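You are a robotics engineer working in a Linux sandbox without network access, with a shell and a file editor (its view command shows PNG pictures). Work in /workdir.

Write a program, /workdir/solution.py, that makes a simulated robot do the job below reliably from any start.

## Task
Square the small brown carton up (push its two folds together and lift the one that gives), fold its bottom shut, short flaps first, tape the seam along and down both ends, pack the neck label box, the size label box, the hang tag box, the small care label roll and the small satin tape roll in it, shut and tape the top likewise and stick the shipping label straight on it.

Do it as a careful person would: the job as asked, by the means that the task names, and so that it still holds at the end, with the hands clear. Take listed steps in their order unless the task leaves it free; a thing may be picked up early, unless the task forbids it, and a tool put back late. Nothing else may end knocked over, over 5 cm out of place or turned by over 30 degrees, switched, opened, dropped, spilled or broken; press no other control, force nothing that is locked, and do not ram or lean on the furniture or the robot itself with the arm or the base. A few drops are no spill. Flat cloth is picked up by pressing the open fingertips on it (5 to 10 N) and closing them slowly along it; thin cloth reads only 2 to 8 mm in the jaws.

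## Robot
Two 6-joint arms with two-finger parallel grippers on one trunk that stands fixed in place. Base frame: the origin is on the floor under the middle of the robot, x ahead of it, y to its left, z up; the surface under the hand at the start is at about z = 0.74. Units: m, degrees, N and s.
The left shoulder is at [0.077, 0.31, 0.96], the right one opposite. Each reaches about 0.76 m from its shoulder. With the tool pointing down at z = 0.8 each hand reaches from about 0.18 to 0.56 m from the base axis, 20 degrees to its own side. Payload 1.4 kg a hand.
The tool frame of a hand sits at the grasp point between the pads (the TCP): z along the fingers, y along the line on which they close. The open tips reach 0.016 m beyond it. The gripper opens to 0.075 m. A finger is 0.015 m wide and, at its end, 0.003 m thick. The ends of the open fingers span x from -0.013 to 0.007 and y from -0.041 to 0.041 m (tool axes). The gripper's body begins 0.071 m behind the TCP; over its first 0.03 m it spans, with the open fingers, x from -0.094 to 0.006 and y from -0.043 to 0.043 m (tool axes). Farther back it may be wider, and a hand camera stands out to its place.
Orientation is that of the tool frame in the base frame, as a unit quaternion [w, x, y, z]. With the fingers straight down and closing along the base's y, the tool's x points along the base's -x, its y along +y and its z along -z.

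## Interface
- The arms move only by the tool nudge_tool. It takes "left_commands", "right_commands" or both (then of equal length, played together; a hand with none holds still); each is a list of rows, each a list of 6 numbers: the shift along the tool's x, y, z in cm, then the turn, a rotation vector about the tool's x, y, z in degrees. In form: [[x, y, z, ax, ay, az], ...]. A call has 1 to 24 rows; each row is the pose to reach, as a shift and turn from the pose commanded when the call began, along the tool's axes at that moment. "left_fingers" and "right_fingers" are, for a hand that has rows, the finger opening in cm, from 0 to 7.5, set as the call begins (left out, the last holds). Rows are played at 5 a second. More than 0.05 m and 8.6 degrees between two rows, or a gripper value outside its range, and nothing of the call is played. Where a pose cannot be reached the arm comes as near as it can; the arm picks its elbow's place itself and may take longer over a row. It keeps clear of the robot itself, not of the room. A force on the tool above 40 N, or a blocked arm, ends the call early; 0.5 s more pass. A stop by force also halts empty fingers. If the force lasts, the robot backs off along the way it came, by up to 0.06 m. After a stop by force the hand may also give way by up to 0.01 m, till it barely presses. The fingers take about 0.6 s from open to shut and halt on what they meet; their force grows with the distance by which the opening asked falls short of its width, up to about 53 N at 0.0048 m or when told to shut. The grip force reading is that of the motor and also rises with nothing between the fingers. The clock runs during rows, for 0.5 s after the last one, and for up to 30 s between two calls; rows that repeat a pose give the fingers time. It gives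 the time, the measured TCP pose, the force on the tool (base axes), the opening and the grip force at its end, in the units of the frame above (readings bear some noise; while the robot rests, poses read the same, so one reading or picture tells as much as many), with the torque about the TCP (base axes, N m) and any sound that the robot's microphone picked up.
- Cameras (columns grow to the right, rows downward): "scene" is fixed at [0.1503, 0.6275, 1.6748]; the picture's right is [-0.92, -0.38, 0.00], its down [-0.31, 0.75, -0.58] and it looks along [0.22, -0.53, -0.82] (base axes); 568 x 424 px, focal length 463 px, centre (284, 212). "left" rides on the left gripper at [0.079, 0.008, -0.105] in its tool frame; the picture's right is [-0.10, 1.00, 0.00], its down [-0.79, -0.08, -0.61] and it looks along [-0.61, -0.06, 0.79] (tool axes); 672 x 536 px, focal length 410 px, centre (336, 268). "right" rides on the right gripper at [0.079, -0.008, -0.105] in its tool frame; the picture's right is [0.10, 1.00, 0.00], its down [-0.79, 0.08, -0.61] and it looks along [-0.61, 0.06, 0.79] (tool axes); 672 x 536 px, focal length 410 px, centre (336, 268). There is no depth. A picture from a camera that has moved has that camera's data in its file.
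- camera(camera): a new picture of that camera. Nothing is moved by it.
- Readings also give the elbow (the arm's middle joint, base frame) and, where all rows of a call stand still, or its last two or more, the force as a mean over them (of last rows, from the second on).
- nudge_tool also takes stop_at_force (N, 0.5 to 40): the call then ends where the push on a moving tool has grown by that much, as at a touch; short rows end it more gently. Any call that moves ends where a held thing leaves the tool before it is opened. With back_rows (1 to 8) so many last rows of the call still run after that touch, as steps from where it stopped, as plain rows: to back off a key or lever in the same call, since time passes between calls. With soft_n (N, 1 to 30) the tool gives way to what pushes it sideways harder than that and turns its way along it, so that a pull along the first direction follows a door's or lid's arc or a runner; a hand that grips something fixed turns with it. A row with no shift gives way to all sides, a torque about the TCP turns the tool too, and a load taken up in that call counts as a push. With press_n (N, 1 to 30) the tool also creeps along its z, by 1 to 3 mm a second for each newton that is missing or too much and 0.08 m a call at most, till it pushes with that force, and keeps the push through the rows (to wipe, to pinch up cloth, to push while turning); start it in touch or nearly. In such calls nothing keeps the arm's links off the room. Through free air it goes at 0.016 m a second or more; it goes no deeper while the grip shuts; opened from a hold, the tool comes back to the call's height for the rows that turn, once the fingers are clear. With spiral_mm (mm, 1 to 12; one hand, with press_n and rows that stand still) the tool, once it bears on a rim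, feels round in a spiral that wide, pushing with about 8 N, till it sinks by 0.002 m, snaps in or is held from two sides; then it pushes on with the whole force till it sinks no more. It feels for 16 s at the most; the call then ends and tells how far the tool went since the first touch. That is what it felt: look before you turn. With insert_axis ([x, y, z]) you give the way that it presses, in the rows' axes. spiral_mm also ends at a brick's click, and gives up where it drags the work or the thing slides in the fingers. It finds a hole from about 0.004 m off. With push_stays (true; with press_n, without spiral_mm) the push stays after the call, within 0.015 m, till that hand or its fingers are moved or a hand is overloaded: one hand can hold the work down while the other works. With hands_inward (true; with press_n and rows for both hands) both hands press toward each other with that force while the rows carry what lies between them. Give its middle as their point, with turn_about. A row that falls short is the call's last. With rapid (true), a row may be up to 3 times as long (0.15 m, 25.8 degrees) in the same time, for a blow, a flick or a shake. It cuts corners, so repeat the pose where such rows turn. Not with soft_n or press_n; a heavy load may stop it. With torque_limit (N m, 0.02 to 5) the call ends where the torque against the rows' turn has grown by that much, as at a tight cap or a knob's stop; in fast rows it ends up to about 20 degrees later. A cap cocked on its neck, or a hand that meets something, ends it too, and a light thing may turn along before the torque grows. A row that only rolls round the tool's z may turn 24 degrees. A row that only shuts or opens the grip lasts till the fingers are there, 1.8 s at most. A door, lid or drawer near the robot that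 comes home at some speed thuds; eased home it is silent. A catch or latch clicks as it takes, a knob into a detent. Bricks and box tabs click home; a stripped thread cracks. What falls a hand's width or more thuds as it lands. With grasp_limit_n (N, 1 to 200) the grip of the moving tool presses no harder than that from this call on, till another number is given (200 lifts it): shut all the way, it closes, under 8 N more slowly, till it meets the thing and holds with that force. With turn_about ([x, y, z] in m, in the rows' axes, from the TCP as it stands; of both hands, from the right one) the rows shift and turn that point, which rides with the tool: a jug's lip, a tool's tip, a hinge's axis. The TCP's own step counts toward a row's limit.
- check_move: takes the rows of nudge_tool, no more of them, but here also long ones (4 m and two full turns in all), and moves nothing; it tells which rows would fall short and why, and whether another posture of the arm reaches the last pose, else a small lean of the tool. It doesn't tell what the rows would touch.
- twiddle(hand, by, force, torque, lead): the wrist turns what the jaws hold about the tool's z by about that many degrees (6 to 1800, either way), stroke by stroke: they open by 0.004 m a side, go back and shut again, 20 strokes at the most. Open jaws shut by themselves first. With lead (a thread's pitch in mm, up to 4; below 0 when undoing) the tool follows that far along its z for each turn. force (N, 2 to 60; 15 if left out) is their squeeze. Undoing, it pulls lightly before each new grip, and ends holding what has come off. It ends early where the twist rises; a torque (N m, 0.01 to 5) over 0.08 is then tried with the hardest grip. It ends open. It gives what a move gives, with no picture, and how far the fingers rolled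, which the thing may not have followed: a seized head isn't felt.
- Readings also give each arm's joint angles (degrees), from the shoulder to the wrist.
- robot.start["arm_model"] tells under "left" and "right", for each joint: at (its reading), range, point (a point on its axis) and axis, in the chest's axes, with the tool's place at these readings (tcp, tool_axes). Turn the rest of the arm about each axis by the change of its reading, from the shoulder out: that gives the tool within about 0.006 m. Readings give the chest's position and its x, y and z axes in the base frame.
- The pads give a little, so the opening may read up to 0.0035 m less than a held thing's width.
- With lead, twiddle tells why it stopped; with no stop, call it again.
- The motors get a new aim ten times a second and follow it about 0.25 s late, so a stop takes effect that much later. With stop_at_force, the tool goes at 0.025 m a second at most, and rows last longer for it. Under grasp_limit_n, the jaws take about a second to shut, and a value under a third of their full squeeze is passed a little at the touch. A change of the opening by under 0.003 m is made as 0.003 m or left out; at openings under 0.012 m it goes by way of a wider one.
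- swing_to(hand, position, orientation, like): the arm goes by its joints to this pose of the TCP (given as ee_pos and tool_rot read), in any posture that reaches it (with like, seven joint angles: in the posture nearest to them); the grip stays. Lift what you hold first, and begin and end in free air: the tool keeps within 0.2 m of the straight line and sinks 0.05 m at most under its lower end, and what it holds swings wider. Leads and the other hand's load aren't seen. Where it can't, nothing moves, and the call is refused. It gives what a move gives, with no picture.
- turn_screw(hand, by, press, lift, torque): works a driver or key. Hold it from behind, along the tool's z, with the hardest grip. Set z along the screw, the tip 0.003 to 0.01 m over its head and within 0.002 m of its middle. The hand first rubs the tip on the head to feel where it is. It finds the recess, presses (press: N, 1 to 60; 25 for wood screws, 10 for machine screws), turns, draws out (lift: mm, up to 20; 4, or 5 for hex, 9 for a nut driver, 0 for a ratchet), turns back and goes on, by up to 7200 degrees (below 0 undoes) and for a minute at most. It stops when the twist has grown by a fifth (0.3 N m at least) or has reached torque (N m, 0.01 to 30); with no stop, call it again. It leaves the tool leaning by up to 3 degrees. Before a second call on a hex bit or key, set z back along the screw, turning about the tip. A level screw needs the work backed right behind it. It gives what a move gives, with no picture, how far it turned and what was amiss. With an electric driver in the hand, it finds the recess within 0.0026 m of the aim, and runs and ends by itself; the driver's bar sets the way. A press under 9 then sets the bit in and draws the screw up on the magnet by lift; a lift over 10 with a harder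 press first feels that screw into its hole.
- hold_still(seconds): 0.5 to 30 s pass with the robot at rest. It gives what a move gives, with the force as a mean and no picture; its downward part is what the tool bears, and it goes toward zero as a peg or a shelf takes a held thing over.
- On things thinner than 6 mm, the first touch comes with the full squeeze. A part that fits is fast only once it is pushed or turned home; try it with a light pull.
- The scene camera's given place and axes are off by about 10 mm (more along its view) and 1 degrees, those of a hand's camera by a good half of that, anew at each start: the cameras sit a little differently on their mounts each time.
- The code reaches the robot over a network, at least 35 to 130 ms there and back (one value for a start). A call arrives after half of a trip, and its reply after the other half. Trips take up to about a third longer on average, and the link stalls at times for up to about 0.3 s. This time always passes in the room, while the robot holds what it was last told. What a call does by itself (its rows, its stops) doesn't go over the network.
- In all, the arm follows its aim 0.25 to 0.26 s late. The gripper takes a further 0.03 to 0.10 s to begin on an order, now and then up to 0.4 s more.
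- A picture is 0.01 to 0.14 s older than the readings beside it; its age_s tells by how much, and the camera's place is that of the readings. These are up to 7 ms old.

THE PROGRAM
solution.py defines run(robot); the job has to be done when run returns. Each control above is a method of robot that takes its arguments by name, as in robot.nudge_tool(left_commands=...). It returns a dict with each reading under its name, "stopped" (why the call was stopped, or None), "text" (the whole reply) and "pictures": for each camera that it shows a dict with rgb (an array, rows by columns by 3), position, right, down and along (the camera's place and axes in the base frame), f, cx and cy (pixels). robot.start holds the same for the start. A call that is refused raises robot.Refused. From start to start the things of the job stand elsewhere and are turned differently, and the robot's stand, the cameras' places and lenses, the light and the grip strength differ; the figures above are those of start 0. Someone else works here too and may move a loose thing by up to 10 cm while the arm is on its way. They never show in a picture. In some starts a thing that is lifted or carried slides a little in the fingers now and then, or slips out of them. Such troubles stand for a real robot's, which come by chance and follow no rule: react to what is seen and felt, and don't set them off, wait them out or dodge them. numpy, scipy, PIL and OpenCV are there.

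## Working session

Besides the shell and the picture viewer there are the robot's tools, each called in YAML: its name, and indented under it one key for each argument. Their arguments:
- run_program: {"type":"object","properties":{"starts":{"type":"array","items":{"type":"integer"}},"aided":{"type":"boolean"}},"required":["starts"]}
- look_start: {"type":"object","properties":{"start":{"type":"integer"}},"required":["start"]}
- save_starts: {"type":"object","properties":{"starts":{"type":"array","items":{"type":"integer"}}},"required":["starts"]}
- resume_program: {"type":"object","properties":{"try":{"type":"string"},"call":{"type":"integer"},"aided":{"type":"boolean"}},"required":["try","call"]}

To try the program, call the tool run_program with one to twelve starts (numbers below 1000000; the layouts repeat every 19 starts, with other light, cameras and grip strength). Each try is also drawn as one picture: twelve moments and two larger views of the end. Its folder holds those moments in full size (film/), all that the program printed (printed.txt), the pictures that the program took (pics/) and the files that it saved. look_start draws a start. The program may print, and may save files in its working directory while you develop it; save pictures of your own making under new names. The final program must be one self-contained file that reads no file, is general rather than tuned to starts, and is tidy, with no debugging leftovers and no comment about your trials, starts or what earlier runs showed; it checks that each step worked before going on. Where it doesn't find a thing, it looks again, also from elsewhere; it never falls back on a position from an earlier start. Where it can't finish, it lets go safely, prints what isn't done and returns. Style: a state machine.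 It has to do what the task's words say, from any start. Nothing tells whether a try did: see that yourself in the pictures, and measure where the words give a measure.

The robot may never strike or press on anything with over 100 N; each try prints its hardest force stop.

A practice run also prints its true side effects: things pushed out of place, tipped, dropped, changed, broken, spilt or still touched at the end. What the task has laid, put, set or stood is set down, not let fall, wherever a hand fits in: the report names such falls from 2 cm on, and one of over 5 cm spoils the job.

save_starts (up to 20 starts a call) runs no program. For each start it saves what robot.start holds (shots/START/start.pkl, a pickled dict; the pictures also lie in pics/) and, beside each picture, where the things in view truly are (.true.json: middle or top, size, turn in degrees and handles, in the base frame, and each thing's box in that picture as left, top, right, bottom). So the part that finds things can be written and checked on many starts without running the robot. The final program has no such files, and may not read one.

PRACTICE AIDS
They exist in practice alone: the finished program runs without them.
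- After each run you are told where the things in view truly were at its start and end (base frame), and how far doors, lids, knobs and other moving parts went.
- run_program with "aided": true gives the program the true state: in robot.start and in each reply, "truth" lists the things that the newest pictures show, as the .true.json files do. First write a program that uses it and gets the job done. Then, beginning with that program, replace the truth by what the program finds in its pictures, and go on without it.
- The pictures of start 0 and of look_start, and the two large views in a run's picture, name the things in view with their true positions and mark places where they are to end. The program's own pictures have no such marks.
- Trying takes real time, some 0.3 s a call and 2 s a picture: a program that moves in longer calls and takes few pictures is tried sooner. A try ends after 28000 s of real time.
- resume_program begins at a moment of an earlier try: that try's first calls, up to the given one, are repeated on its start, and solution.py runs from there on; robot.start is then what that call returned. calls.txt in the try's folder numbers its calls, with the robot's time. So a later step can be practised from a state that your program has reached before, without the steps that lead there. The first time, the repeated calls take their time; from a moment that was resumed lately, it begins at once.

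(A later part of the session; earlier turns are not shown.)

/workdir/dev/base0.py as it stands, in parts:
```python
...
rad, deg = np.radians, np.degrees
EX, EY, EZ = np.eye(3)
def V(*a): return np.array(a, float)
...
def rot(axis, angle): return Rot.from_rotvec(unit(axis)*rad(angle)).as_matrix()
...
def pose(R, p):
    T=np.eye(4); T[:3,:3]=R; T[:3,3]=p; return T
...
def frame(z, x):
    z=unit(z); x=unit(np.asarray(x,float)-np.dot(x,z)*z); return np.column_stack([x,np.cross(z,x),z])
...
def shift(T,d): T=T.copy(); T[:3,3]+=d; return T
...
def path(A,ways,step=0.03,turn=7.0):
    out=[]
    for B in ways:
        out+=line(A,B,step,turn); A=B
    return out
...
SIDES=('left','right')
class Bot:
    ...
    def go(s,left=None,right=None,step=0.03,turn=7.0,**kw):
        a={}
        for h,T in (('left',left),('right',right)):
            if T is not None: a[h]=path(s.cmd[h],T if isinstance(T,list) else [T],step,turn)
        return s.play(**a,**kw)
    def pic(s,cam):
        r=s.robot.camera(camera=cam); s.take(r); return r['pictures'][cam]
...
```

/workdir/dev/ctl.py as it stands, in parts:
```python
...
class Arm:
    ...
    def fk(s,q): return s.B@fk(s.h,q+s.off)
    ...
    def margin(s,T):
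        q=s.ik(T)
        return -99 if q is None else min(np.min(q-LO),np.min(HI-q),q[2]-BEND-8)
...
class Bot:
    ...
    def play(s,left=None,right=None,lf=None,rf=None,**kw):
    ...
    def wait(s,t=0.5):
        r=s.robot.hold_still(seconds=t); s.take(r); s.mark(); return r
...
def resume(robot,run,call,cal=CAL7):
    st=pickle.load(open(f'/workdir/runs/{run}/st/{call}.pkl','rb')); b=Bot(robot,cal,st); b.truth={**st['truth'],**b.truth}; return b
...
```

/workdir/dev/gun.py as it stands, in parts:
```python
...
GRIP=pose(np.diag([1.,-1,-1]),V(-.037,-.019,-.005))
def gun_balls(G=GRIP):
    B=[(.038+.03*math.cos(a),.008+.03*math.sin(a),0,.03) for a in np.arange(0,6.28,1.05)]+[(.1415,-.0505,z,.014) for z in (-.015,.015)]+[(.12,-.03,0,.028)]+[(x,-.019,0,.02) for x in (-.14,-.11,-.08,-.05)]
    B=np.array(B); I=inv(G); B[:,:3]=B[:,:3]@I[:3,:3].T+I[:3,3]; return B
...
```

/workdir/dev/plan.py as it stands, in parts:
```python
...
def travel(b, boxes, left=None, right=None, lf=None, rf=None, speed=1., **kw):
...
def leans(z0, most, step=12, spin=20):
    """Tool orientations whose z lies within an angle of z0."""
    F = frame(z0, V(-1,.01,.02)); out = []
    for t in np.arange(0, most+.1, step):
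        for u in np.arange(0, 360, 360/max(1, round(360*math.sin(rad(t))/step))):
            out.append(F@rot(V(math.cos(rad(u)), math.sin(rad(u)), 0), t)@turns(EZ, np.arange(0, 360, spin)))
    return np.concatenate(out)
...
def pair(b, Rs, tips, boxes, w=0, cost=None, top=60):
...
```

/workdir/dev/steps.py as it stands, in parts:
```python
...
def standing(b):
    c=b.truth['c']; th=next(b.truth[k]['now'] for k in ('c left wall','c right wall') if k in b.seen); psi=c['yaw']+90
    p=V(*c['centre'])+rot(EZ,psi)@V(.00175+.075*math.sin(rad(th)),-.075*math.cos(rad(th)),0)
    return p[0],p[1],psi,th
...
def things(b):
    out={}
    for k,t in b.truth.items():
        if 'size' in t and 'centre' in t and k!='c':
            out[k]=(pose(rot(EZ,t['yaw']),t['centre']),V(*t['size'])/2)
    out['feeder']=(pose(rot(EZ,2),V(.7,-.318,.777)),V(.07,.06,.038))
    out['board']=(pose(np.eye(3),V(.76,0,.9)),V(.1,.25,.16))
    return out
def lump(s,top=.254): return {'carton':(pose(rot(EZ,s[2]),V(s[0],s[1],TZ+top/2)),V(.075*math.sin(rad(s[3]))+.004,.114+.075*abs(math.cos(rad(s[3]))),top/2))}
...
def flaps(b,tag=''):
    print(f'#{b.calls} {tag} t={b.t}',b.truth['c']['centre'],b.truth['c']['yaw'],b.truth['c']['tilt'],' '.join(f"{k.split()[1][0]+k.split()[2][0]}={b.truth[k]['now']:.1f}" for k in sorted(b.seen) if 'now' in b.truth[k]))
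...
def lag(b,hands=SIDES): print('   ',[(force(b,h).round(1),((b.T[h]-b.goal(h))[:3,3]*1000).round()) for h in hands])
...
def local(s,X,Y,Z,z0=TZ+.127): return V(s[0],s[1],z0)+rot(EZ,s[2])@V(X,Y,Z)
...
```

View /workdir/start0/pics/000_scene.png

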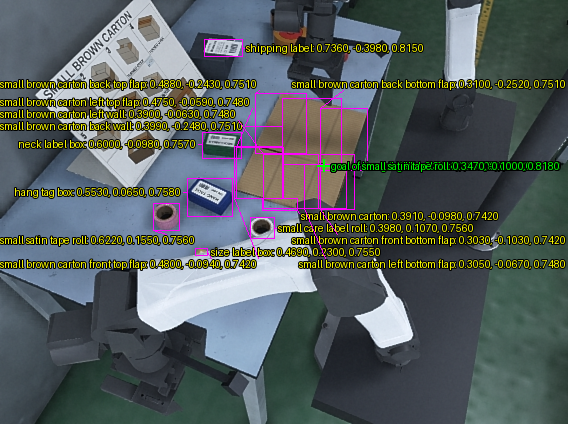

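```bash
cd /workdir; ls runs | tail -5; ls runs/046_start7 runs/046_start7/film runs/046_start7/pics; cat dev/geo.py; cat tmp/lay.py; cat tmp/s2.py
```

```text
042_start7
043_start7
044_start7
045_start7
046_start7
runs/046_start7:
calls.txt
film
film.png
pics
printed.txt
solution.py
st

runs/046_start7/film:
00_257s.png
01_257s.png
02_257s.png
03_272s.png
04_272s.png
05_272s.png
06_272s.png
07_272s.png
08_272s.png
09_283s.png
10_283s.png
11_283s.png

runs/046_start7/pics:
207_left.json
207_left.png
from ctl import *
import cv2
L,W,TH=.22,.15,.0035
FL=('front','right','back','left')
def carton_boxes(K,th=90,flaps={}):
    """K: tube centre, axes a,b,c. flaps: {'fb':deg inward}"""
    e=V(math.cos(rad(th)),0,math.sin(rad(th))); c0=-EX*L/2-e*W/2; cs=[c0,c0+EX*L,c0+EX*L+e*W,c0+e*W]; out={}
    for i,n in enumerate('frbl'):
        p,q=cs[i],cs[(i+1)%4]; d=unit(q-p); o=np.cross(EY,d); ln=np.linalg.norm(q-p); h=.0505 if i%2==0 else .0465; m=(p+q)/2+o*TH/2
        out[n+'w']=(K@pose(np.column_stack([d,EY,np.cross(d,EY)]),m),V(ln/2,h,TH/2))
        for s,k in ((1,'t'),(-1,'b')):
            f=rad(flaps.get(n+k,0)); y=EY*s*math.cos(f)-o*math.sin(f)
            out[n+k]=(K@pose(np.column_stack([d,y,np.cross(d,y)]),m+EY*s*h+y*.03825),V(ln/2-.00275,.03825,TH/2))
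    return out
def truth_carton(tr,K=None):
    fl={k.split()[1][0]+k.split()[2][0]:t['now'] for k,t in tr.items() if 'flap' in k}
    return fl
def edges(pts,pairs,n=6): return np.array([pts[i]+(pts[j]-pts[i])*t for i,j in pairs for t in np.linspace(0,1,n)])
def boxpts(lo,hi,n=6):
    c=np.array([[x,y,z] for x in (lo[0],hi[0]) for y in (lo[1],hi[1]) for z in (lo[2],hi[2])],float)
    return edges(c,[(i,j) for i in range(8) for j in range(i) if bin(i^j).count('1')==1],n)
def hand_pts(w):
    g=w*500; out={}
    f=[];t=[]
    for s in (1,-1):
        for z,x0,th in [(z,np.interp(z,[-65,-52,-45,17],[-96,-96,-60,-3]),np.interp(z,[-65,-50,-20,17],[28,28,12,3])) for z in (17,11,5,-2,-10,-18,-26,-35,-45,-52,-58,-65)]:
            for x in np.linspace(x0,6,2+int((6-x0)/12)):
                for y in (g,g+th): (t if z>0 else f).append((x,s*y,z))
    out['tip']=np.array(t); out['finger']=np.array(f)
    out['body']=boxpts((-96,-45,-88),(6,45,-65),8)
    out['barrel']=np.array([(-44+29*math.cos(a),29*math.sin(a),z) for a in np.arange(0,6.28,.52) for z in range(-200,-85,16)])
    out['cam']=np.vstack([boxpts((69,-15,-137),(98,15,-108),4),[(x,0,-125) for x in range(-15,70,10)]])
    return {k:v/1000 for k,v in out.items()}
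def arm_pts(a,q,w):
    T=a.fk(q); out={k:v@T[:3,:3].T+T[:3,3] for k,v in hand_pts(w).items()}
    _,ax,pts=fk_all(a.h,q+a.off); B=a.B
    def cyl(p,q_,r):
        F=frame(q_-p,V(.31,.57,.13)); X=np.array([p+(q_-p)*t+r*(F[:,0]*math.cos(u)+F[:,1]*math.sin(u)) for t in np.linspace(0,1,2+int(np.linalg.norm(q_-p)/.02)) for u in np.arange(0,6.28,.63)])
        return X@B[:3,:3].T+B[:3,3]
    wv=ax[4]*(-1 if a.h=='left' else 1)
    out['j5']=cyl(pts[4]-wv*.04,pts[4]-wv*.105,.03); out['j4']=cyl(pts[3]-wv*.06-ax[3]*.04,pts[3]-wv*.06+ax[3]*.04,.033)
    out['fore']=cyl(pts[2],pts[3],.035); out['upper']=cyl(pts[1],pts[2],.04)
    return out
def sdist(X,box):
    T,h=box; d=np.abs((X-T[:3,3])@T[:3,:3])-h
    return np.linalg.norm(np.maximum(d,0),axis=1)+np.minimum(d.max(1),0)
ROOM={'table':(pose(np.eye(3),V(.6,0,.69)),V(.5,.8,.05)),'platform':(pose(np.eye(3),V(0,0,.87)),V(.15,.45,.02))}
def clear(a,q,w,boxes,lim=.012,skip=('tip',)):
    out=[]
    for k,X in arm_pts(a,q,w).items():
        if k in skip: continue
        for n,bx in {**ROOM,**boxes}.items():
            if k=='upper' and n=='platform': continue
            d=sdist(X,bx).min()
            if d<lim: out.append((round(d*1000),k,n))
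    return sorted(out)
def arms_gap(A,qa,wa,B,qb,wb):
    from scipy.spatial import cKDTree
    X=np.vstack(list(arm_pts(A,qa,wa).values())); Y=np.vstack(list(arm_pts(B,qb,wb).values()))
    return cKDTree(X).query(Y)[0].min()
def draw(arms,boxes,c=(.42,0,.9),s=700,size=420):
    out=[]
    for r,u in ((-EY,EX),(-EY,EZ),(EX,EZ)):
        im=np.full((size,size,3),255,'u1'); px=lambda X:np.c_[size/2+(X-c)@r*s,size/2-(X-c)@u*s].astype(int)
        for n,(T,h) in {**ROOM,**boxes}.items():
            P=px(boxpts(-h,h,2)@T[:3,:3].T+T[:3,3])
            for i in range(0,len(P),2): cv2.line(im,tuple(P[i]),tuple(P[i+1]),(40,100,160) if n not in ROOM else (180,180,180),1)
        for (a,q,w) in arms:
            for k,X in arm_pts(a,q,w).items():
                for p in px(X): cv2.circle(im,tuple(p),1,(200,60,0) if a.h=='left' else (0,0,200),-1)
        out.append(im)
    return np.hstack(out)
import sys; sys.path.insert(0,'/workdir/dev')
from ctl import *
import json,glob,cv2
def things(k):
    seen={}
    for f in glob.glob(f'/workdir/shots/{k}/pics/*.true.json'):
        d=json.load(open(f))
        for t in (d if isinstance(d,list) else d.get('things',d)): seen[t['name']]=t
    return seen
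if __name__=='__main__':
  tiles=[]
  S=330
  for k in range(19):
    st=pickle.load(open(f'shots/{k}/start.pkl','rb')); p=st['pictures']['scene']
    X,Y=np.meshgrid(np.arange(.95,-.05,-1/S),np.arange(.62,-.75,-1/S),indexing='ij')
    P=np.stack([X,Y,X*0+.745],-1)-np.array(p['position']); z=P@np.array(p['along'])
    im=cv2.remap(np.ascontiguousarray(p['rgb'][...,::-1]),(p['cx']+p['f']*(P@np.array(p['right']))/z).astype('f4'),(p['cy']+p['f']*(P@np.array(p['down']))/z).astype('f4'),cv2.INTER_LINEAR)
    px=lambda x,y:(int((.62-y)*S),int((.95-x)*S))
    for n,t in things(k).items():
        if 'size' in t and 'centre' in t:
            sx,sy=t['size'][:2]; a=(-sx/2,sx/2); b=(-sy/2,sy/2)
            if n=='small brown carton': a=(-.11,.26); b=(-.127,.127)
            R=rot(EZ,t['yaw']); pts=[px(*(V(*t['centre'])+R@V(u,v,0))[:2]) for u,v in ((a[0],b[0]),(a[1],b[0]),(a[1],b[1]),(a[0],b[1]))]
            cv2.polylines(im,[np.array(pts)],True,(0,255,255),1)
    for y in (.3,-.3):
        cv2.circle(im,px(.06,y),4,(0,0,255),-1); cv2.circle(im,px(.06,y),int(.5*S),(0,0,255),1)
    cv2.putText(im,str(k),(5,25),0,.9,(0,255,0),2); tiles.append(im)
  tiles.append(tiles[0]*0)
  cv2.imwrite('tmp/m.png',np.vstack([np.hstack(tiles[i:i+4]) for i in range(0,20,4)]))
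import sys; sys.path.insert(0,'/workdir/dev')
from gun import *
Z={'off':[0]*6,'mount':[0]*6,'base':[0]*6}; A={h:Arm(h,Z) for h in SIDES}
def search(h,x,y,psi,sense,span=180):
    sg=1 if h=='left' else -1; Rz=rot(EZ,psi); inward=-sg*EY; C=[];P=[]
    for u0 in range(0,360,10):
        u=rot(EY,u0)@EZ
        for tau in (5,10,15,20,25,30,36,44,52):
            for cam in (1,-1):
                if cam<0 and tau>30: continue
                C.append(frame(inward*math.cos(rad(tau))+u*math.sin(rad(tau)),u*cam)); P.append((u0,tau,cam))
    C=np.array(C); B=np.r_[0,np.linspace(0,span,10),span]; Zs=np.r_[.852,[.89]*10,.809]; m=np.full(len(C),99.); g=np.full(len(C),1.)
    for be,z in zip(B,Zs):
        R=Rz@rot(EY,sense*be)@C; p=V(x,y,z)+Rz@V(0,sg*.1135,0)-R@V(.001,0,.017); q,mm=solve(A[h],R,p); m=np.minimum(m,mm)
        X,r=balls(A[h],q,.04); g=np.minimum(g,box_gaps(X,r,list(ROOM.values())).min(1))
    m[g<.005]=-99; i=np.argmax(m); return round(m[i]),P[i],round(g[i]*1000)
for span in (180,100):
  for x in (.36,.42):
    for psi in (0,15,30,43):
        for sense in (1,-1): print(span,x,psi,sense,[search(h,x,0,psi,sense,span) for h in SIDES])
```

```bash
cd /workdir
cat > solution.py <<'E'
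import sys; sys.path.insert(0,'/workdir/dev')
from gun import *
def spit(h,s,z,roll,tau=28,beta=20,out=0.):
    sg=1 if h=='left' else -1; Rz=rot(EZ,s[2]); inward=-sg*EY
    R=Rz@frame(inward*math.cos(rad(tau))+(-EZ*math.cos(rad(beta))+EX*math.sin(rad(beta)))*math.sin(rad(tau)),rot(EY,roll)@-EZ)
    return tip(R,local(s,0,sg*(.1135+.002+out),0,z))
def run(robot):
    b=resume(robot,'046_start7',161); arm=b.arm['right']; arm.held=gun_balls(); arm.load=(.45,V(.062,-.01,0)); b.fix=V(.002,.002,.007)
    s=(.411,-.021,46,90); B={**things(b),**lump(s,.181)}; B.pop('red tape gun')
    G2=pose(rot(EZ,66),V(.373,-.393,.769)); T=G2@GRIP
    travel(b,B,right=shift(T,EZ*.06)); b.go(right=shift(T,EZ*.003),step=.01); arm.load=None; b.play(right=[T]*2); b.play(right=[T]*3,rf=.05); b.go(right=shift(T,EZ*.07)); arm.held=None
    B['gun']=(G2,V(.155,.063,.03)); b.pic('right'); print(b.truth.get('red tape gun'))
    S=[(.411,-.021,46,90),(.405,-.01,23,90),(.40,0,0,90)]; z=.88; sg={'left':1,'right':-1}
    R=pair(b,leans(-EZ,66,11,20),{h:[local(q,0,sg[h]*.118,0,z) for q in S] for h in SIDES},[lump(q,.181) for q in S])
    P=lambda q,out=0:{h:tip(R[h],local(q,0,sg[h]*(.1155+out),0,z)) for h in SIDES}
    travel(b,B,**P(s,.02),lf=0,rf=0); b.go(**P(s),step=.007); n=lambda q:rot(EZ,q[2])@EY
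    b.play(**{h:[P(s)[h]]*2 for h in SIDES},lp=-n(s)*4,rp=n(s)*4); flaps(b,'squeezed')
    W=[np.array(S[0])+(np.array(S[2])-S[0])*t for t in np.linspace(0,1,11)[1:]]
    b.play(**{h:[P(q)[h] for q in W] for h in SIDES},lp=[-n(q)*4 for q in W],rp=[n(q)*4 for q in W]); flaps(b,'turned'); lag(b)
    b.go(**P(S[2],.025),lp=[EZ*0],rp=[EZ*0],step=.01); b.pic('scene'); flaps(b,'free')
    s=standing(b) if not os.environ.get('DRY') else S[2]; print(s); B.update(lump(s,.181)); z0=.8385
    Q=lambda z,r,out=0:{h:spit(h,s,z,r,out=out) for h in SIDES}
    print([[round(b.arm[h].margin(Q(z,r)[h])) for h in SIDES] for z,r in ((z0,0),(.885,0),(.885,90),(.885,180),(.822,180))])
    travel(b,B,**Q(z0,0,.02)); b.go(**Q(z0,0),step=.007)
    b.play(**{h:[Q(z0,0)[h]]*3 for h in SIDES},lp=-n(s)*7,rp=n(s)*7); flaps(b,'squeezed')
    def through(W): b.play(**{h:[Q(*w)[h] for w in W] for h in SIDES}); flaps(b,str(W[-1])); lag(b)
    through([(z,0) for z in np.linspace(z0,.885,5)[1:]])
    for r0 in (0,45,90,135): through([(.885,r) for r in np.linspace(r0,r0+45,8)[1:]])
    b.pic('scene'); through([(z,180) for z in np.linspace(.885,.822,8)[1:]])
    b.go(**Q(.822,180,.025),lp=[EZ*0],rp=[EZ*0],step=.01); b.pic('scene'); flaps(b,'free'); b.pic('left'); b.pic('right')
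E
DRY=1 python3 dev/dry.py 046_start7 161 2>&1 | grep -v '^#\|^   ' | tail -20
```

```text
  >166 ['']
{'name': 'red tape gun', 'centre': [0.584, -0.196, 1.11], 'size': [0.307, 0.125, 0.058], 'yaw': 100.0, 'tilt': 91, 'foot_top_z': [0.955, 1.266], 'handles': [[0.572, -0.186, 1.204]]}
pair [(array([ 0.36, -0.74, -0.57]), array([-0.61, -0.65,  0.45]), 18, 12), (array([ 0.01,  0.91, -0.41]), array([-0.94,  0.15,  0.31]), 21, 12)] 40
  >168 ['']
  >169 ['']
  >170 ['']
  >171 ['']
  >172 ['']
(0.4, 0, 0, 90)
[[27, 29], [27, 29], [24, 26], [3, 5], [2, 4]]
  >174 ['']
  >175 ['']
  >176 ['']
  >177 ['']
  >178 ['']
  >179 ['']
  >180 ['']
  >181 ['']
  >183 ['']
  >184 ['']
```

```bash
cd /workdir; sed -i 's/rot(EY,roll)@-EZ/rot(EY,roll-12)@-EZ/' solution.py; sed -i "s/for l in r\['text'\].split('\\\\n') if not l.startswith/for l in r['text'].split('\\\\n') if l and not l.startswith/" dev/ctl.py; DRY=1 python3 dev/dry.py 046_start7 161 2>&1 | grep -v '^#\|^   ' | tail -4
```

```text
{'name': 'red tape gun', 'centre': [0.584, -0.196, 1.11], 'size': [0.307, 0.125, 0.058], 'yaw': 100.0, 'tilt': 91, 'foot_top_z': [0.955, 1.266], 'handles': [[0.572, -0.186, 1.204]]}
pair [(array([ 0.36, -0.74, -0.57]), array([-0.61, -0.65,  0.45]), 18, 12), (array([ 0.01,  0.91, -0.41]), array([-0.94,  0.15,  0.31]), 21, 12)] 40
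(0.4, 0, 0, 90)
[[27, 29], [27, 29], [25, 27], [16, 18], [16, 18]]
```

resume_program:
  try: "046_start7"
  call: 161
  aided: true

```text
start 7: the program ran to its end; ended at 326 s after 26 calls; force stops 0; side effects: ship gun is still touched; picture: runs/047_start7/film.png
truly, at the start (base frame, m): small brown carton middle [0.335, -0.004, 0.742], turned -87.0 degrees; neck label box middle [0.322, 0.181, 0.757], turned -19.0 degrees; small brown carton inside top [0.29, -0.006, 0.818], turned -87.0 degrees; size label box middle [0.365, 0.431, 0.755], turned -167.0 degrees; hang tag box middle [0.584, 0.002, 0.758], turned -90.0 degrees; small care label roll middle [0.416, 0.265, 0.756], turned -94.0 degrees; small satin tape roll middle [0.654, 0.303, 0.756], turned -13.0 degrees; shipping label middle [0.667, -0.318, 0.815], turned -88.0 degrees; small brown carton front bottom flap middle [0.246, -0.008, 0.742], turned to 0.0 degrees (shut 90.0, open 0.0); small brown carton left bottom flap middle [0.248, 0.027, 0.748], turned to 0.0 degrees (shut 90.0, open 0.0); small brown carton left wall middle [0.333, 0.032, 0.748], turned to 2.0 degrees (shut 90.0, open 0.0); small brown carton back bottom flap middle [0.254, -0.158, 0.751], turned to 0.0 degrees (shut 90.0, open 0.0); small brown carton back wall middle [0.343, -0.153, 0.751], turned to 178.0 degrees (shut 90.0, open 0.0); small brown carton left top flap middle [0.418, 0.036, 0.748], turned to 0.0 degrees (shut 90.0, open 0.0); small brown carton front top flap middle [0.423, 0.001, 0.742], turned to 0.0 degrees (shut 90.0, open 0.0); small brown carton back top flap middle [0.431, -0.148, 0.751], turned to 0.0 degrees (shut 90.0, open 0.0)
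truly, at the end (base frame, m): small brown carton middle [0.368, -0.001, 0.866], turned -86.0 degrees; neck label box middle [0.27, 0.418, 0.757], turned -10.0 degrees; size label box middle [0.365, 0.431, 0.755], turned -167.0 degrees; hang tag box middle [0.54, 0.329, 0.758], turned -28.0 degrees; small care label roll middle [0.457, 0.421, 0.756], turned -94.0 degrees; small satin tape roll middle [0.654, 0.303, 0.756], turned -13.0 degrees; shipping label middle [0.667, -0.318, 0.815], turned -88.0 degrees; small brown carton left top flap middle [0.437, 0.114, 0.782], turned to -1.0 degrees (shut 90.0, open 0.0); small brown carton left wall middle [0.437, 0.114, 0.866], turned to 87.9 degrees (shut 90.0, open 0.0); small brown carton right top flap middle [0.453, -0.109, 0.782], turned to 0.8 degrees (shut 90.0, open 0.0); small brown carton right wall middle [0.453, -0.109, 0.866], turned to 87.9 degrees (shut 90.0, open 0.0); small brown carton left bottom flap middle [0.438, 0.076, 0.913], turned to 89.9 degrees (shut 90.0, open 0.0); small brown carton front top flap middle [0.369, -0.001, 0.778], turned to 1.0 degrees (shut 90.0, open 0.0); small brown carton back wall middle [0.522, 0.005, 0.866], turned to 92.1 degrees (shut 90.0, open 0.0); small brown carton back top flap middle [0.521, 0.005, 0.778], turned to 1.2 degrees (shut 90.0, open 0.0); small brown carton front bottom flap middle [0.406, 0.002, 0.917], turned to 90.2 degrees (shut 90.0, open 0.0)
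truly, parts that move: small brown carton front bottom flap turns from 90 (shut) to 0 (open) degrees: 0 at the start, 0 to 90.3 on the way, 90.2 at the end; small brown carton left bottom flap turns from 90 (shut) to 0 (open) degrees: 0 at the start, 0 to 90 on the way, 89.9 at the end; small brown carton left wall turns from 90 (shut) to 0 (open) degrees: 2 at the start, 2 to 87.9 on the way, 87.9 at the end; small brown carton back bottom flap turns from 90 (shut) to 0 (open) degrees: 0 at the start, 0 to 90.3 on the way, 90.1 at the end; small brown carton back wall turns from 90 (shut) to 0 (open) degrees: 178 at the start, 92.1 to 178 on the way, 92.1 at the end; small brown carton left top flap turns from 90 (shut) to 0 (open) degrees: 0 at the start, -1.1 to 0 on the way, -1 at the end; small brown carton front top flap turns from 90 (shut) to 0 (open) degrees: 0 at the start, 0 to 1 on the way, 1 at the end; small brown carton back top flap turns from 90 (shut) to 0 (open) degrees: 0 at the start, 0 to 3.6 on the way, 1.2 at the end
 0.125, 0.058], 'yaw': 65.0, 'tilt': 0, 'foot_top_z': [0.74, 0.798], 'handles': [[0.355, -0.472, 0.769]]}
pair [(array([ 0.36, -0.74, -0.57]), array([-0.61, -0.65,  0.45]), 18, 12), (array([ 0.01,  0.91, -0.41]), array([-0.94,  0.15,  0.31]), 21, 12)] 40
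#170 squeezed t=301.3 [0.354, -0.072, 0.866] -44.0 90 bb=90.2 bt=1.5 bw=92.1 fb=90.2 lb=89.9 lt=-1.1 lw=87.9
#171 turned t=303.9 [0.367, -0.001, 0.866] -87.0 90 bb=90.2 bt=1.3 bw=92.1 fb=90.2 lb=89.9 lt=-1.1 lw=87.9
    [(array([-1.2, -1.2,  1.1]), array([-1., -2., -1.])), (array([-0.3,  1.1,  1. ]), array([-4.,  3., -7.]))]
#173 free t=305.1 [0.367, -0.001, 0.866] -87.0 90 bb=90.2 bt=1.3 bw=92.1 fb=90.2 ft=1.0 lb=89.9 lt=-1.1 lw=87.9
(np.float64(0.44373834912194504), np.float64(0.0002696367218117024), 3.0, 87.9)
[[28, 27], [28, 27], [26, 25], [10, 25], [10, 25]]
#176 squeezed t=312.4 [0.367, 0.0, 0.866] -87.0 90 bb=90.2 bt=1.3 bw=92.1 fb=90.2 ft=1.0 lb=89.9 lt=-1.1 lw=87.9
#177 (np.float64(0.885), 0) t=313.8 [0.368, 0.0, 0.866] -86.0 90 bb=90.2 bt=1.3 bw=92.1 fb=90.2 ft=1.0 lb=89.9 lt=-1.1 lw=87.9
    [(array([-1.2, -4.8,  0.7]), array([ 1., -2., -0.])), (array([-2.3,  3.4,  1.8]), array([-0.,  5., -3.]))]
#178 (0.885, np.float64(45.0)) t=316.1 [0.368, -0.001, 0.866] -86.0 90 bb=90.2 bt=1.3 bw=92.1 fb=90.2 ft=1.0 lb=89.9 lt=-1.1 lw=87.9
    [(array([-0.1, -5. ,  1.2]), array([-1., -2., -1.])), (array([-1.4,  3.6,  1.9]), array([-1.,  5., -3.]))]
#179 (0.885, np.float64(90.0)) t=318.1 [0.368, -0.001, 0.866] -86.0 90 bb=90.2 bt=1.2 bw=92.1 fb=90.2 ft=1.0 lb=89.9 lt=-1.1 lw=87.9
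    [(array([ 0.1, -4.5,  1. ]), array([-2., -4.,  0.])), (array([-0.9,  3.2,  1.5]), array([-2.,  7., -2.]))]
#180 (0.885, np.float64(135.0)) t=320.1 [0.368, 0.0, 0.866] -86.0 90 bb=90.2 bt=1.2 bw=92.1 fb=90.2 ft=1.0 lb=89.9 lt=-1.1 lw=87.9
    [(array([ 0.2, -5.4,  0.9]), array([-1., -2., -2.])), (array([-0.9,  3.6,  1.3]), array([-4.,  5., -5.]))]
#181 (0.885, np.float64(180.0)) t=322.0 [0.368, 0.0, 0.866] -86.0 90 bb=90.1 bt=1.2 bw=92.1 fb=90.2 ft=1.0 lb=89.9 lt=-1.1 lw=87.9
    [(array([ 0.4, -4.9,  0.7]), array([-4., -3., -5.])), (array([-1. ,  4.2,  0.6]), array([-6.,  4., -8.]))]
#183 (np.float64(0.822), 180) t=324.1 [0.368, 0.0, 0.866] -86.0 90 bb=90.1 bt=1.2 bw=92.2 fb=90.2 ft=1.0 lb=89.9 lt=-1.1 lw=87.9
    [(array([-0.9, -4.6,  0.4]), array([-0., -2., -1.])), (array([-0.2,  4.8,  0.5]), array([-0.,  4., -3.]))]
#185 free t=325.3 [0.368, -0.001, 0.866] -86.0 90 bb=90.1 bt=1.2 bw=92.1 fb=90.2 ft=1.0 lb=89.9 lt=-1.0 lw=87.9
```

View /workdir/runs/047_start7/film.png

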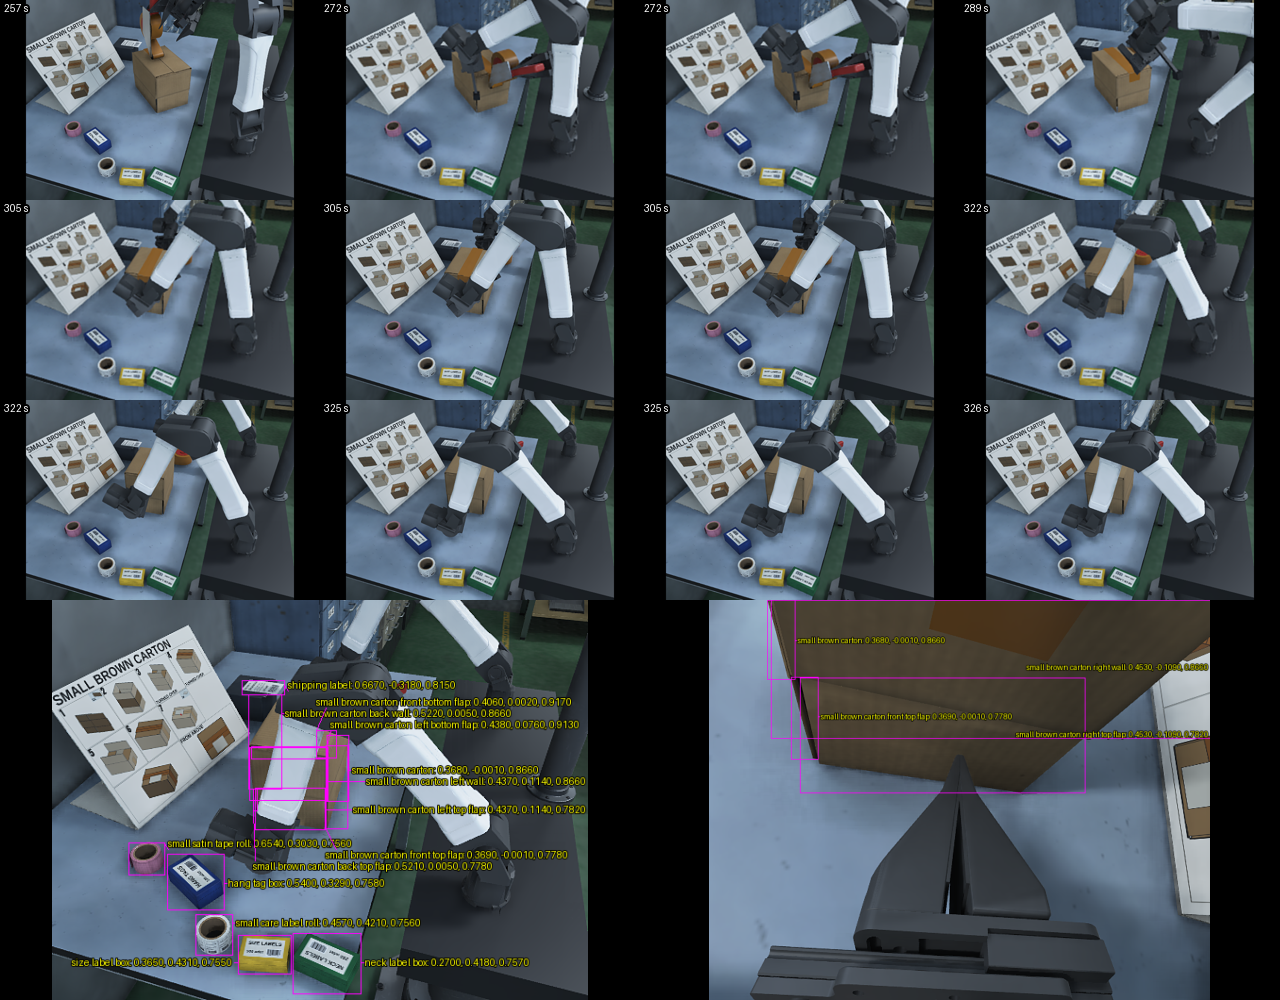

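```bash
cd /workdir; cat > tmp/st.py <<'E'
import sys; sys.path.insert(0,'/workdir/dev')
from ctl import *
run=sys.argv[1]
for c in range(int(sys.argv[2]),int(sys.argv[3])+1):
    st=pickle.load(open(f'runs/{run}/st/{c}.pkl','rb')); q,T,F,M,w,t=st['meas']; o=f'{c} t={t} '
    for h in SIDES:
        N=fk(h,q[h]); o+=f"| {h[0]} tip={(T[h][:3,3]+T[h][:3,2]*.017).round(3)} cmd-meas={((st[h][0]-N)[:3,3]*1000).round()} F={F[h].round(1)} "
    print(o)
E
python3 tmp/st.py 047_start7 168 185; head -c 1500 runs/047_start7/printed.txt
```

```text
168 t=299.1 | l tip=[0.314 0.074 0.879] cmd-meas=[ 0. -4.  2.] F=[-5.5  1.3  0. ] | r tip=[ 0.509 -0.113  0.875] cmd-meas=[-2.  2. -2.] F=[-9.1  2.2  1.2] 
169 t=300.3 | l tip=[0.327 0.061 0.879] cmd-meas=[ 9. -4.  3.] F=[-5.4  4.5  2.5] | r tip=[ 0.493 -0.1    0.875] cmd-meas=[ 1.  2. 10.] F=[11.9 -3.5 -3.1] 
170 t=301.3 | l tip=[0.328 0.061 0.878] cmd-meas=[19. -6. 15.] F=[-7.5  6.7  3. ] | r tip=[ 0.492 -0.099  0.874] cmd-meas=[-9. 11. 13.] F=[13.8 -6.3 -2.8] 
171 t=303.9 | l tip=[0.4   0.114 0.879] cmd-meas=[-3. -4.  4.] F=[-7.1 -0.1  0.8] | r tip=[ 0.397 -0.112  0.872] cmd-meas=[-2.  7. 17.] F=[ 7.5 -6.4 -2.6] 
172 t=305.1 | l tip=[0.402 0.141 0.878] cmd-meas=[0. 2. 1.] F=[-5.8 -3.   1.4] | r tip=[ 0.404 -0.14   0.875] cmd-meas=[-0. -4.  0.] F=[-7.6  4.2  2. ] 
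173 t=305.1 | l tip=[0.402 0.141 0.878] cmd-meas=[0. 2. 1.] F=[-5.8 -3.   1.4] | r tip=[ 0.404 -0.14   0.875] cmd-meas=[-0. -4.  0.] F=[-7.6  4.2  2. ] 
174 t=310.1 | l tip=[0.44  0.134 0.84 ] cmd-meas=[ 1. -4. -0.] F=[-7.2  0.2  1.9] | r tip=[ 0.45  -0.132  0.837] cmd-meas=[ 1. -1. -4.] F=[-8.1  1.6  1.3] 
175 t=311.3 | l tip=[0.433 0.115 0.837] cmd-meas=[ -2.  -0. -10.] F=[2.2 2.6 2.6] | r tip=[ 0.445 -0.112  0.832] cmd-meas=[ 3. -1. 10.] F=[ 7.7 -3.4 -2.8] 
176 t=312.4 | l tip=[0.434 0.113 0.838] cmd-meas=[-10. -17.   1.] F=[0.2 8.1 2.5] | r tip=[ 0.445 -0.111  0.833] cmd-meas=[-7. 19. 20.] F=[ 6.7 -8.  -3.6] 
177 t=313.8 | l tip=[0.439 0.113 0.886] cmd-meas=[ -4. -15.  22.] F=[-1.9  3.4 -5.1] | r tip=[ 0.45  -0.11   0.883] cmd-meas=[-6. 18. 25.] F=[-1.6 -4.5 -4.3] 
178 t=316.1 | l tip=[0.437 0.113 0.885] cmd-meas=[ -6. -12.   8.] F=[-7.6  3.  -0.1] | r tip=[ 0.45  -0.11   0.883] cmd-meas=[-8. 13. 10.] F=[-8.5 -2.5  0.2] 
179 t=318.1 | l tip=[0.436 0.112 0.885] cmd-meas=[-1. -8.  6.] F=[-6.6  3.3  1.8] | r tip=[ 0.448 -0.108  0.883] cmd-meas=[-5.  8.  7.] F=[-8.9 -0.8  0.5] 
180 t=320.1 | l tip=[0.438 0.114 0.883] cmd-meas=[-11.  -8.  -1.] F=[-0.3  7.2  4.2] | r tip=[ 0.447 -0.11   0.879] cmd-meas=[-8.  7.  1.] F=[ 0.8 -4.1  3.4] 
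181 t=322.0 | l tip=[0.433 0.113 0.879] cmd-meas=[ -6. -11.  15.] F=[ 6.1  6.7 -4.6] | r tip=[ 0.444 -0.111  0.876] cmd-meas=[-3.  7. 20.] F=[ 7.4 -6.  -4. ] 
182 t=322.0 | l tip=[0.433 0.113 0.879] cmd-meas=[ -6. -11.  15.] F=[ 6.1  6.7 -4.6] | r tip=[ 0.444 -0.111  0.876] cmd-meas=[-3.  7. 20.] F=[ 7.4 -6.  -4. ] 
183 t=324.1 | l tip=[0.437 0.114 0.82 ] cmd-meas=[ -3. -12.   1.] F=[-6.5  5.3  4.8] | r tip=[ 0.449 -0.111  0.818] cmd-meas=[-3.  9.  3.] F=[-4.9 -3.   4.1] 
184 t=325.3 | l tip=[0.439 0.14  0.821] cmd-meas=[-1.  3. -3.] F=[-5.  -3.1  4.1] | r tip=[ 0.457 -0.14   0.82 ] cmd-meas=[-4. -4. -2.] F=[-5.8  5.   4.5] 
185 t=325.3 | l tip=[0.439 0.14  0.821] cmd-meas=[-1.  3. -3.] F=[-5.  -3.1  4.1] | r tip=[ 0.457 -0.14   0.82 ] cmd-meas=[-4. -4. -2.] F=[-5.8  5.   4.5] 
{'name': 'red tape gun', 'centre': [0.379, -0.38, 0.769], 'size': [0.307, 0.125, 0.058], 'yaw': 65.0, 'tilt': 0, 'foot_top_z': [0.74, 0.798], 'handles': [[0.355, -0.472, 0.769]]}
pair [(array([ 0.36, -0.74, -0.57]), array([-0.61, -0.65,  0.45]), 18, 12), (array([ 0.01,  0.91, -0.41]), array([-0.94,  0.15,  0.31]), 21, 12)] 40
#170 squeezed t=301.3 [0.354, -0.072, 0.866] -44.0 90 bb=90.2 bt=1.5 bw=92.1 fb=90.2 lb=89.9 lt=-1.1 lw=87.9
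#171 turned t=303.9 [0.367, -0.001, 0.866] -87.0 90 bb=90.2 bt=1.3 bw=92.1 fb=90.2 lb=89.9 lt=-1.1 lw=87.9
    [(array([-1.2, -1.2,  1.1]), array([-1., -2., -1.])), (array([-0.3,  1.1,  1. ]), array([-4.,  3., -7.]))]
#173 free t=305.1 [0.367, -0.001, 0.866] -87.0 90 bb=90.2 bt=1.3 bw=92.1 fb=90.2 ft=1.0 lb=89.9 lt=-1.1 lw=87.9
(np.float64(0.44373834912194504), np.float64(0.0002696367218117024), 3.0, 87.9)
[[28, 27], [28, 27], [26, 25], [10, 25], [10, 25]]
#176 squeezed t=312.4 [0.367, 0.0, 0.866] -87.0 90 bb=90.2 bt=1.3 bw=92.1 fb=90.2 ft=1.0 lb=89.9 lt=-1.1 lw=87.9
#177 (np.float64(0.885), 0) t=313.8 [0.368, 0.0, 0.866] -86.0 90 bb=90.2 bt=1.3 bw=92.1 fb=90.2 ft=1.0 lb=89.9 lt=-1.1 lw=87.9
    [(array([-1.2, -4.8,  0.7]), array([ 1., -2., -0.])), (array([-2.3,  3.4,  1.8]), array([-0.,  5., -3.]))]
#178 (0.885, np.float64(45.0)) t=316.1 [0.368, -0.001, 0.866] -86.0 90 bb=90.2 bt=1.3 bw=92.1 fb=90.2 ft=1.0 lb=89.9 lt=-1.1 lw=87.9
    [(array([-0.1, -5. ,  1.2]), array([-1., -2., -1.])), (array([-1.4,  3.6,  1.9]), array([-1.,  5., -3.]))]
#179 (0
```

```bash
cd /workdir; cat > solution.py <<'E'
import sys; sys.path.insert(0,'/workdir/dev')
from gun import *
def spit(h,s,z,roll,tau=28,beta=20,out=0.):
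    sg=1 if h=='left' else -1; Rz=rot(EZ,s[2]); inward=-sg*EY
    R=Rz@frame(inward*math.cos(rad(tau))+(-EZ*math.cos(rad(beta))+EX*math.sin(rad(beta)))*math.sin(rad(tau)),rot(EY,roll)@-EZ)
    return tip(R,local(s,0,sg*(.1135+out),0,z))
def run(robot):
    b=resume(robot,'047_start7',174); s=(.444,0.001,3,90); n=rot(EZ,3)@EY; z0=.865
    for roll,tau,beta,f,w in ((0,28,20,14,0),(90,28,20,8,0),(90,14,70,8,.04),(160,28,20,8,0)):
        Q=lambda z,out=0:{h:spit(h,s,z,roll,tau,beta,out) for h in SIDES}
        print('TEST',roll,tau,beta,f,w,[round(b.arm[h].margin(Q(z0)[h])) for h in SIDES])
        b.go(**Q(z0+.02,.03),lf=w,rf=w); b.go(**Q(z0,.02)); b.go(**Q(z0,0),step=.007)
        b.play(**{h:[Q(z0)[h]]*3 for h in SIDES},lp=-n*f,rp=n*f); flaps(b,'squeezed')
        b.go(**Q(z0+.025),step=.013); flaps(b,'up'); lag(b); b.wait(1.5); flaps(b,'later')
        b.go(**Q(z0),step=.013); b.go(**Q(z0,.025),lp=[EZ*0],rp=[EZ*0],step=.01)
E
DRY=1 python3 dev/dry.py 047_start7 174 2>&1 | grep -v '^#\|^   ' | tail -8
```

```text
dry ok, t= 41.00000000000001
TEST 0 28 20 14 0 [28, 27]
TEST 90 28 20 8 0 [26, 25]
TEST 90 14 70 8 0.04 [12, 9]
TEST 160 28 20 8 0 [19, 25]
```

resume_program:
  try: "047_start7"
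  call: 174
  aided: true

```text
start 7: the program ran to its end; ended at 354 s after 32 calls; force stops 0; side effects: none; picture: runs/048_start7/film.png
truly, at the start (base frame, m): small brown carton middle [0.335, -0.004, 0.742], turned -87.0 degrees; neck label box middle [0.322, 0.181, 0.757], turned -19.0 degrees; small brown carton inside top [0.29, -0.006, 0.818], turned -87.0 degrees; size label box middle [0.365, 0.431, 0.755], turned -167.0 degrees; hang tag box middle [0.584, 0.002, 0.758], turned -90.0 degrees; small care label roll middle [0.416, 0.265, 0.756], turned -94.0 degrees; small satin tape roll middle [0.654, 0.303, 0.756], turned -13.0 degrees; shipping label middle [0.667, -0.318, 0.815], turned -88.0 degrees; small brown carton front bottom flap middle [0.246, -0.008, 0.742], turned to 0.0 degrees (shut 90.0, open 0.0); small brown carton left bottom flap middle [0.248, 0.027, 0.748], turned to 0.0 degrees (shut 90.0, open 0.0); small brown carton left wall middle [0.333, 0.032, 0.748], turned to 2.0 degrees (shut 90.0, open 0.0); small brown carton back bottom flap middle [0.254, -0.158, 0.751], turned to 0.0 degrees (shut 90.0, open 0.0); small brown carton back wall middle [0.343, -0.153, 0.751], turned to 178.0 degrees (shut 90.0, open 0.0); small brown carton left top flap middle [0.418, 0.036, 0.748], turned to 0.0 degrees (shut 90.0, open 0.0); small brown carton front top flap middle [0.423, 0.001, 0.742], turned to 0.0 degrees (shut 90.0, open 0.0); small brown carton back top flap middle [0.431, -0.148, 0.751], turned to 0.0 degrees (shut 90.0, open 0.0)
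truly, at the end (base frame, m): small brown carton middle [0.371, -0.001, 0.866], turned -85.0 degrees; neck label box middle [0.27, 0.418, 0.757], turned -10.0 degrees; small brown carton inside top [0.447, 0.006, 0.911], turned -85.0 degrees; size label box middle [0.365, 0.431, 0.755], turned -167.0 degrees; hang tag box middle [0.54, 0.329, 0.758], turned -28.0 degrees; small care label roll middle [0.457, 0.421, 0.756], turned -94.0 degrees; small satin tape roll middle [0.654, 0.303, 0.756], turned -13.0 degrees; shipping label middle [0.667, -0.318, 0.815], turned -88.0 degrees; small brown carton left wall middle [0.438, 0.114, 0.866], turned to 87.8 degrees (shut 90.0, open 0.0); small brown carton right wall middle [0.457, -0.109, 0.866], turned to 87.8 degrees (shut 90.0, open 0.0); small brown carton left bottom flap middle [0.44, 0.076, 0.913], turned to 89.8 degrees (shut 90.0, open 0.0); small brown carton right top flap middle [0.456, -0.108, 0.782], turned to 0.8 degrees (shut 90.0, open 0.0); small brown carton right bottom flap middle [0.455, -0.07, 0.913], turned to 89.8 degrees (shut 90.0, open 0.0); small brown carton left top flap middle [0.438, 0.115, 0.782], turned to -1.0 degrees (shut 90.0, open 0.0); small brown carton front bottom flap middle [0.409, 0.002, 0.917], turned to 90.1 degrees (shut 90.0, open 0.0); small brown carton back bottom flap middle [0.486, 0.003, 0.917], turned to 90.0 degrees (shut 90.0, open 0.0)
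truly, parts that move: small brown carton front bottom flap turns from 90 (shut) to 0 (open) degrees: 0 at the start, 0 to 90.2 on the way, 90.1 at the end; small brown carton left bottom flap turns from 90 (shut) to 0 (open) degrees: 0 at the start, 0 to 89.9 on the way, 89.8 at the end; small brown carton left wall turns from 90 (shut) to 0 (open) degrees: 2 at the start, 2 to 87.9 on the way, 87.8 at the end; small brown carton back bottom flap turns from 90 (shut) to 0 (open) degrees: 0 at the start, 0 to 90.2 on the way, 90 at the end; small brown carton back wall turns from 90 (shut) to 0 (open) degrees: 178 at the start, 92.1 to 178 on the way, 92.2 at the end; small brown carton left top flap turns from 90 (shut) to 0 (open) degrees: 0 at the start, -1.1 to 0 on the way, -1 at the end; small brown carton front top flap turns from 90 (shut) to 0 (open) degrees: 0 at the start, 0 to 0 on the way, 0 at the end; small brown carton back top flap turns from 90 (shut) to 0 (open) degrees: 0 at the start, 0 to 1.7 on the way, 1.2 at the end
TEST 0 28 20 14 0 [28, 27]
#178 squeezed t=314.8 [0.365, 0.001, 0.866] -86.0 90 bb=90.2 bt=1.3 bw=92.1 fb=90.2 lb=89.9 lt=-1.1 lw=87.9
#179 up t=315.7 [0.365, 0.001, 0.866] -86.0 90 bb=90.2 bt=1.3 bw=92.2 fb=90.2 lb=89.9 lt=-1.1 lw=87.9
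    [(array([ -0.5, -11.8,   0.4]), array([ 2., -2.,  2.])), (array([-2.2, 11. ,  0.4]), array([1., 5., 1.]))]
#180 later t=317.8 [0.365, 0.001, 0.866] -86.0 90 bb=90.2 bt=1.3 bw=92.2 fb=90.2 lb=89.9 lt=-1.1 lw=87.9
TEST 90 28 20 8 0 [26, 25]
#186 squeezed t=327.0 [0.365, 0.001, 0.866] -86.0 90 bb=90.2 bt=1.2 bw=92.2 fb=90.2 lb=89.9 lt=-1.1 lw=87.9
#187 up t=328.0 [0.365, 0.001, 0.866] -86.0 90 bb=90.2 bt=1.2 bw=92.2 fb=90.2 lb=89.9 lt=-1.1 lw=87.9
    [(array([-0.2, -6.6, -0.2]), array([ 0., -2.,  1.])), (array([-1.7,  4.8,  0.1]), array([1., 5., 2.]))]
#188 later t=330.1 [0.365, 0.002, 0.866] -86.0 90 bb=90.1 bt=1.2 bw=92.2 fb=90.2 lb=89.9 lt=-1.1 lw=87.9
TEST 90 14 70 8 0.04 [12, 9]
#194 squeezed t=337.1 [0.368, 0.0, 0.866] -86.0 90 bb=90.1 bt=1.2 bw=92.2 fb=90.2 lb=89.9 lt=-1.0 lw=87.9
#195 up t=338.1 [0.368, 0.0, 0.89] -85.0 90 bb=90.1 bt=1.2 bw=92.2 fb=90.2 lb=89.8 lt=-1.0 lw=87.9
    [(array([-0.3, -6.7, -1.7]), array([-2., -1., -1.])), (array([-2.8,  5.4, -5.1]), array([-1.,  3., -5.]))]
#196 later t=340.2 [0.367, 0.0, 0.89] -85.0 90 bb=90.1 bt=1.2 bw=92.2 fb=90.2 lb=89.8 lt=-1.0 lw=87.9
TEST 160 28 20 8 0 [19, 25]
#202 squeezed t=348.9 [0.37, -0.001, 0.866] -85.0 90 bb=90.1 bt=1.2 bw=92.2 fb=90.1 lb=89.8 lt=-1.0 lw=87.8
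#203 up t=349.9 [0.37, -0.001, 0.866] -85.0 90 bb=90.1 bt=1.2 bw=92.2 fb=90.1 lb=89.8 lt=-1.0 lw=87.8
    [(array([ 0.2, -6.6,  0. ]), array([-0., -2.,  1.])), (array([-3. ,  5. , -0.4]), array([ 3.,  3., -1.]))]
#204 later t=352.0 [0.37, -0.001, 0.866] -85.0 90 bb=90.0 bt=1.2 bw=92.2 fb=90.1 lb=89.8 lt=-1.0 lw=87.8
```

```bash
cd /workdir; cut -c1-130 runs/048_start7/printed.txt | head -12
```

```text
TEST 0 28 20 14 0 [28, 27]
#178 squeezed t=314.8 [0.365, 0.001, 0.866] -86.0 90 bb=90.2 bt=1.3 bw=92.1 fb=90.2 lb=89.9 lt=-1.1 lw=87.9
#179 up t=315.7 [0.365, 0.001, 0.866] -86.0 90 bb=90.2 bt=1.3 bw=92.2 fb=90.2 lb=89.9 lt=-1.1 lw=87.9
    [(array([ -0.5, -11.8,   0.4]), array([ 2., -2.,  2.])), (array([-2.2, 11. ,  0.4]), array([1., 5., 1.]))]
#180 later t=317.8 [0.365, 0.001, 0.866] -86.0 90 bb=90.2 bt=1.3 bw=92.2 fb=90.2 lb=89.9 lt=-1.1 lw=87.9
TEST 90 28 20 8 0 [26, 25]
#186 squeezed t=327.0 [0.365, 0.001, 0.866] -86.0 90 bb=90.2 bt=1.2 bw=92.2 fb=90.2 lb=89.9 lt=-1.1 lw=87.9
#187 up t=328.0 [0.365, 0.001, 0.866] -86.0 90 bb=90.2 bt=1.2 bw=92.2 fb=90.2 lb=89.9 lt=-1.1 lw=87.9
    [(array([-0.2, -6.6, -0.2]), array([ 0., -2.,  1.])), (array([-1.7,  4.8,  0.1]), array([1., 5., 2.]))]
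#188 later t=330.1 [0.365, 0.002, 0.866] -86.0 90 bb=90.1 bt=1.2 bw=92.2 fb=90.2 lb=89.9 lt=-1.1 lw=87.9
TEST 90 14 70 8 0.04 [12, 9]
#194 squeezed t=337.1 [0.368, 0.0, 0.866] -86.0 90 bb=90.1 bt=1.2 bw=92.2 fb=90.2 lb=89.9 lt=-1.0 lw=87.9
```

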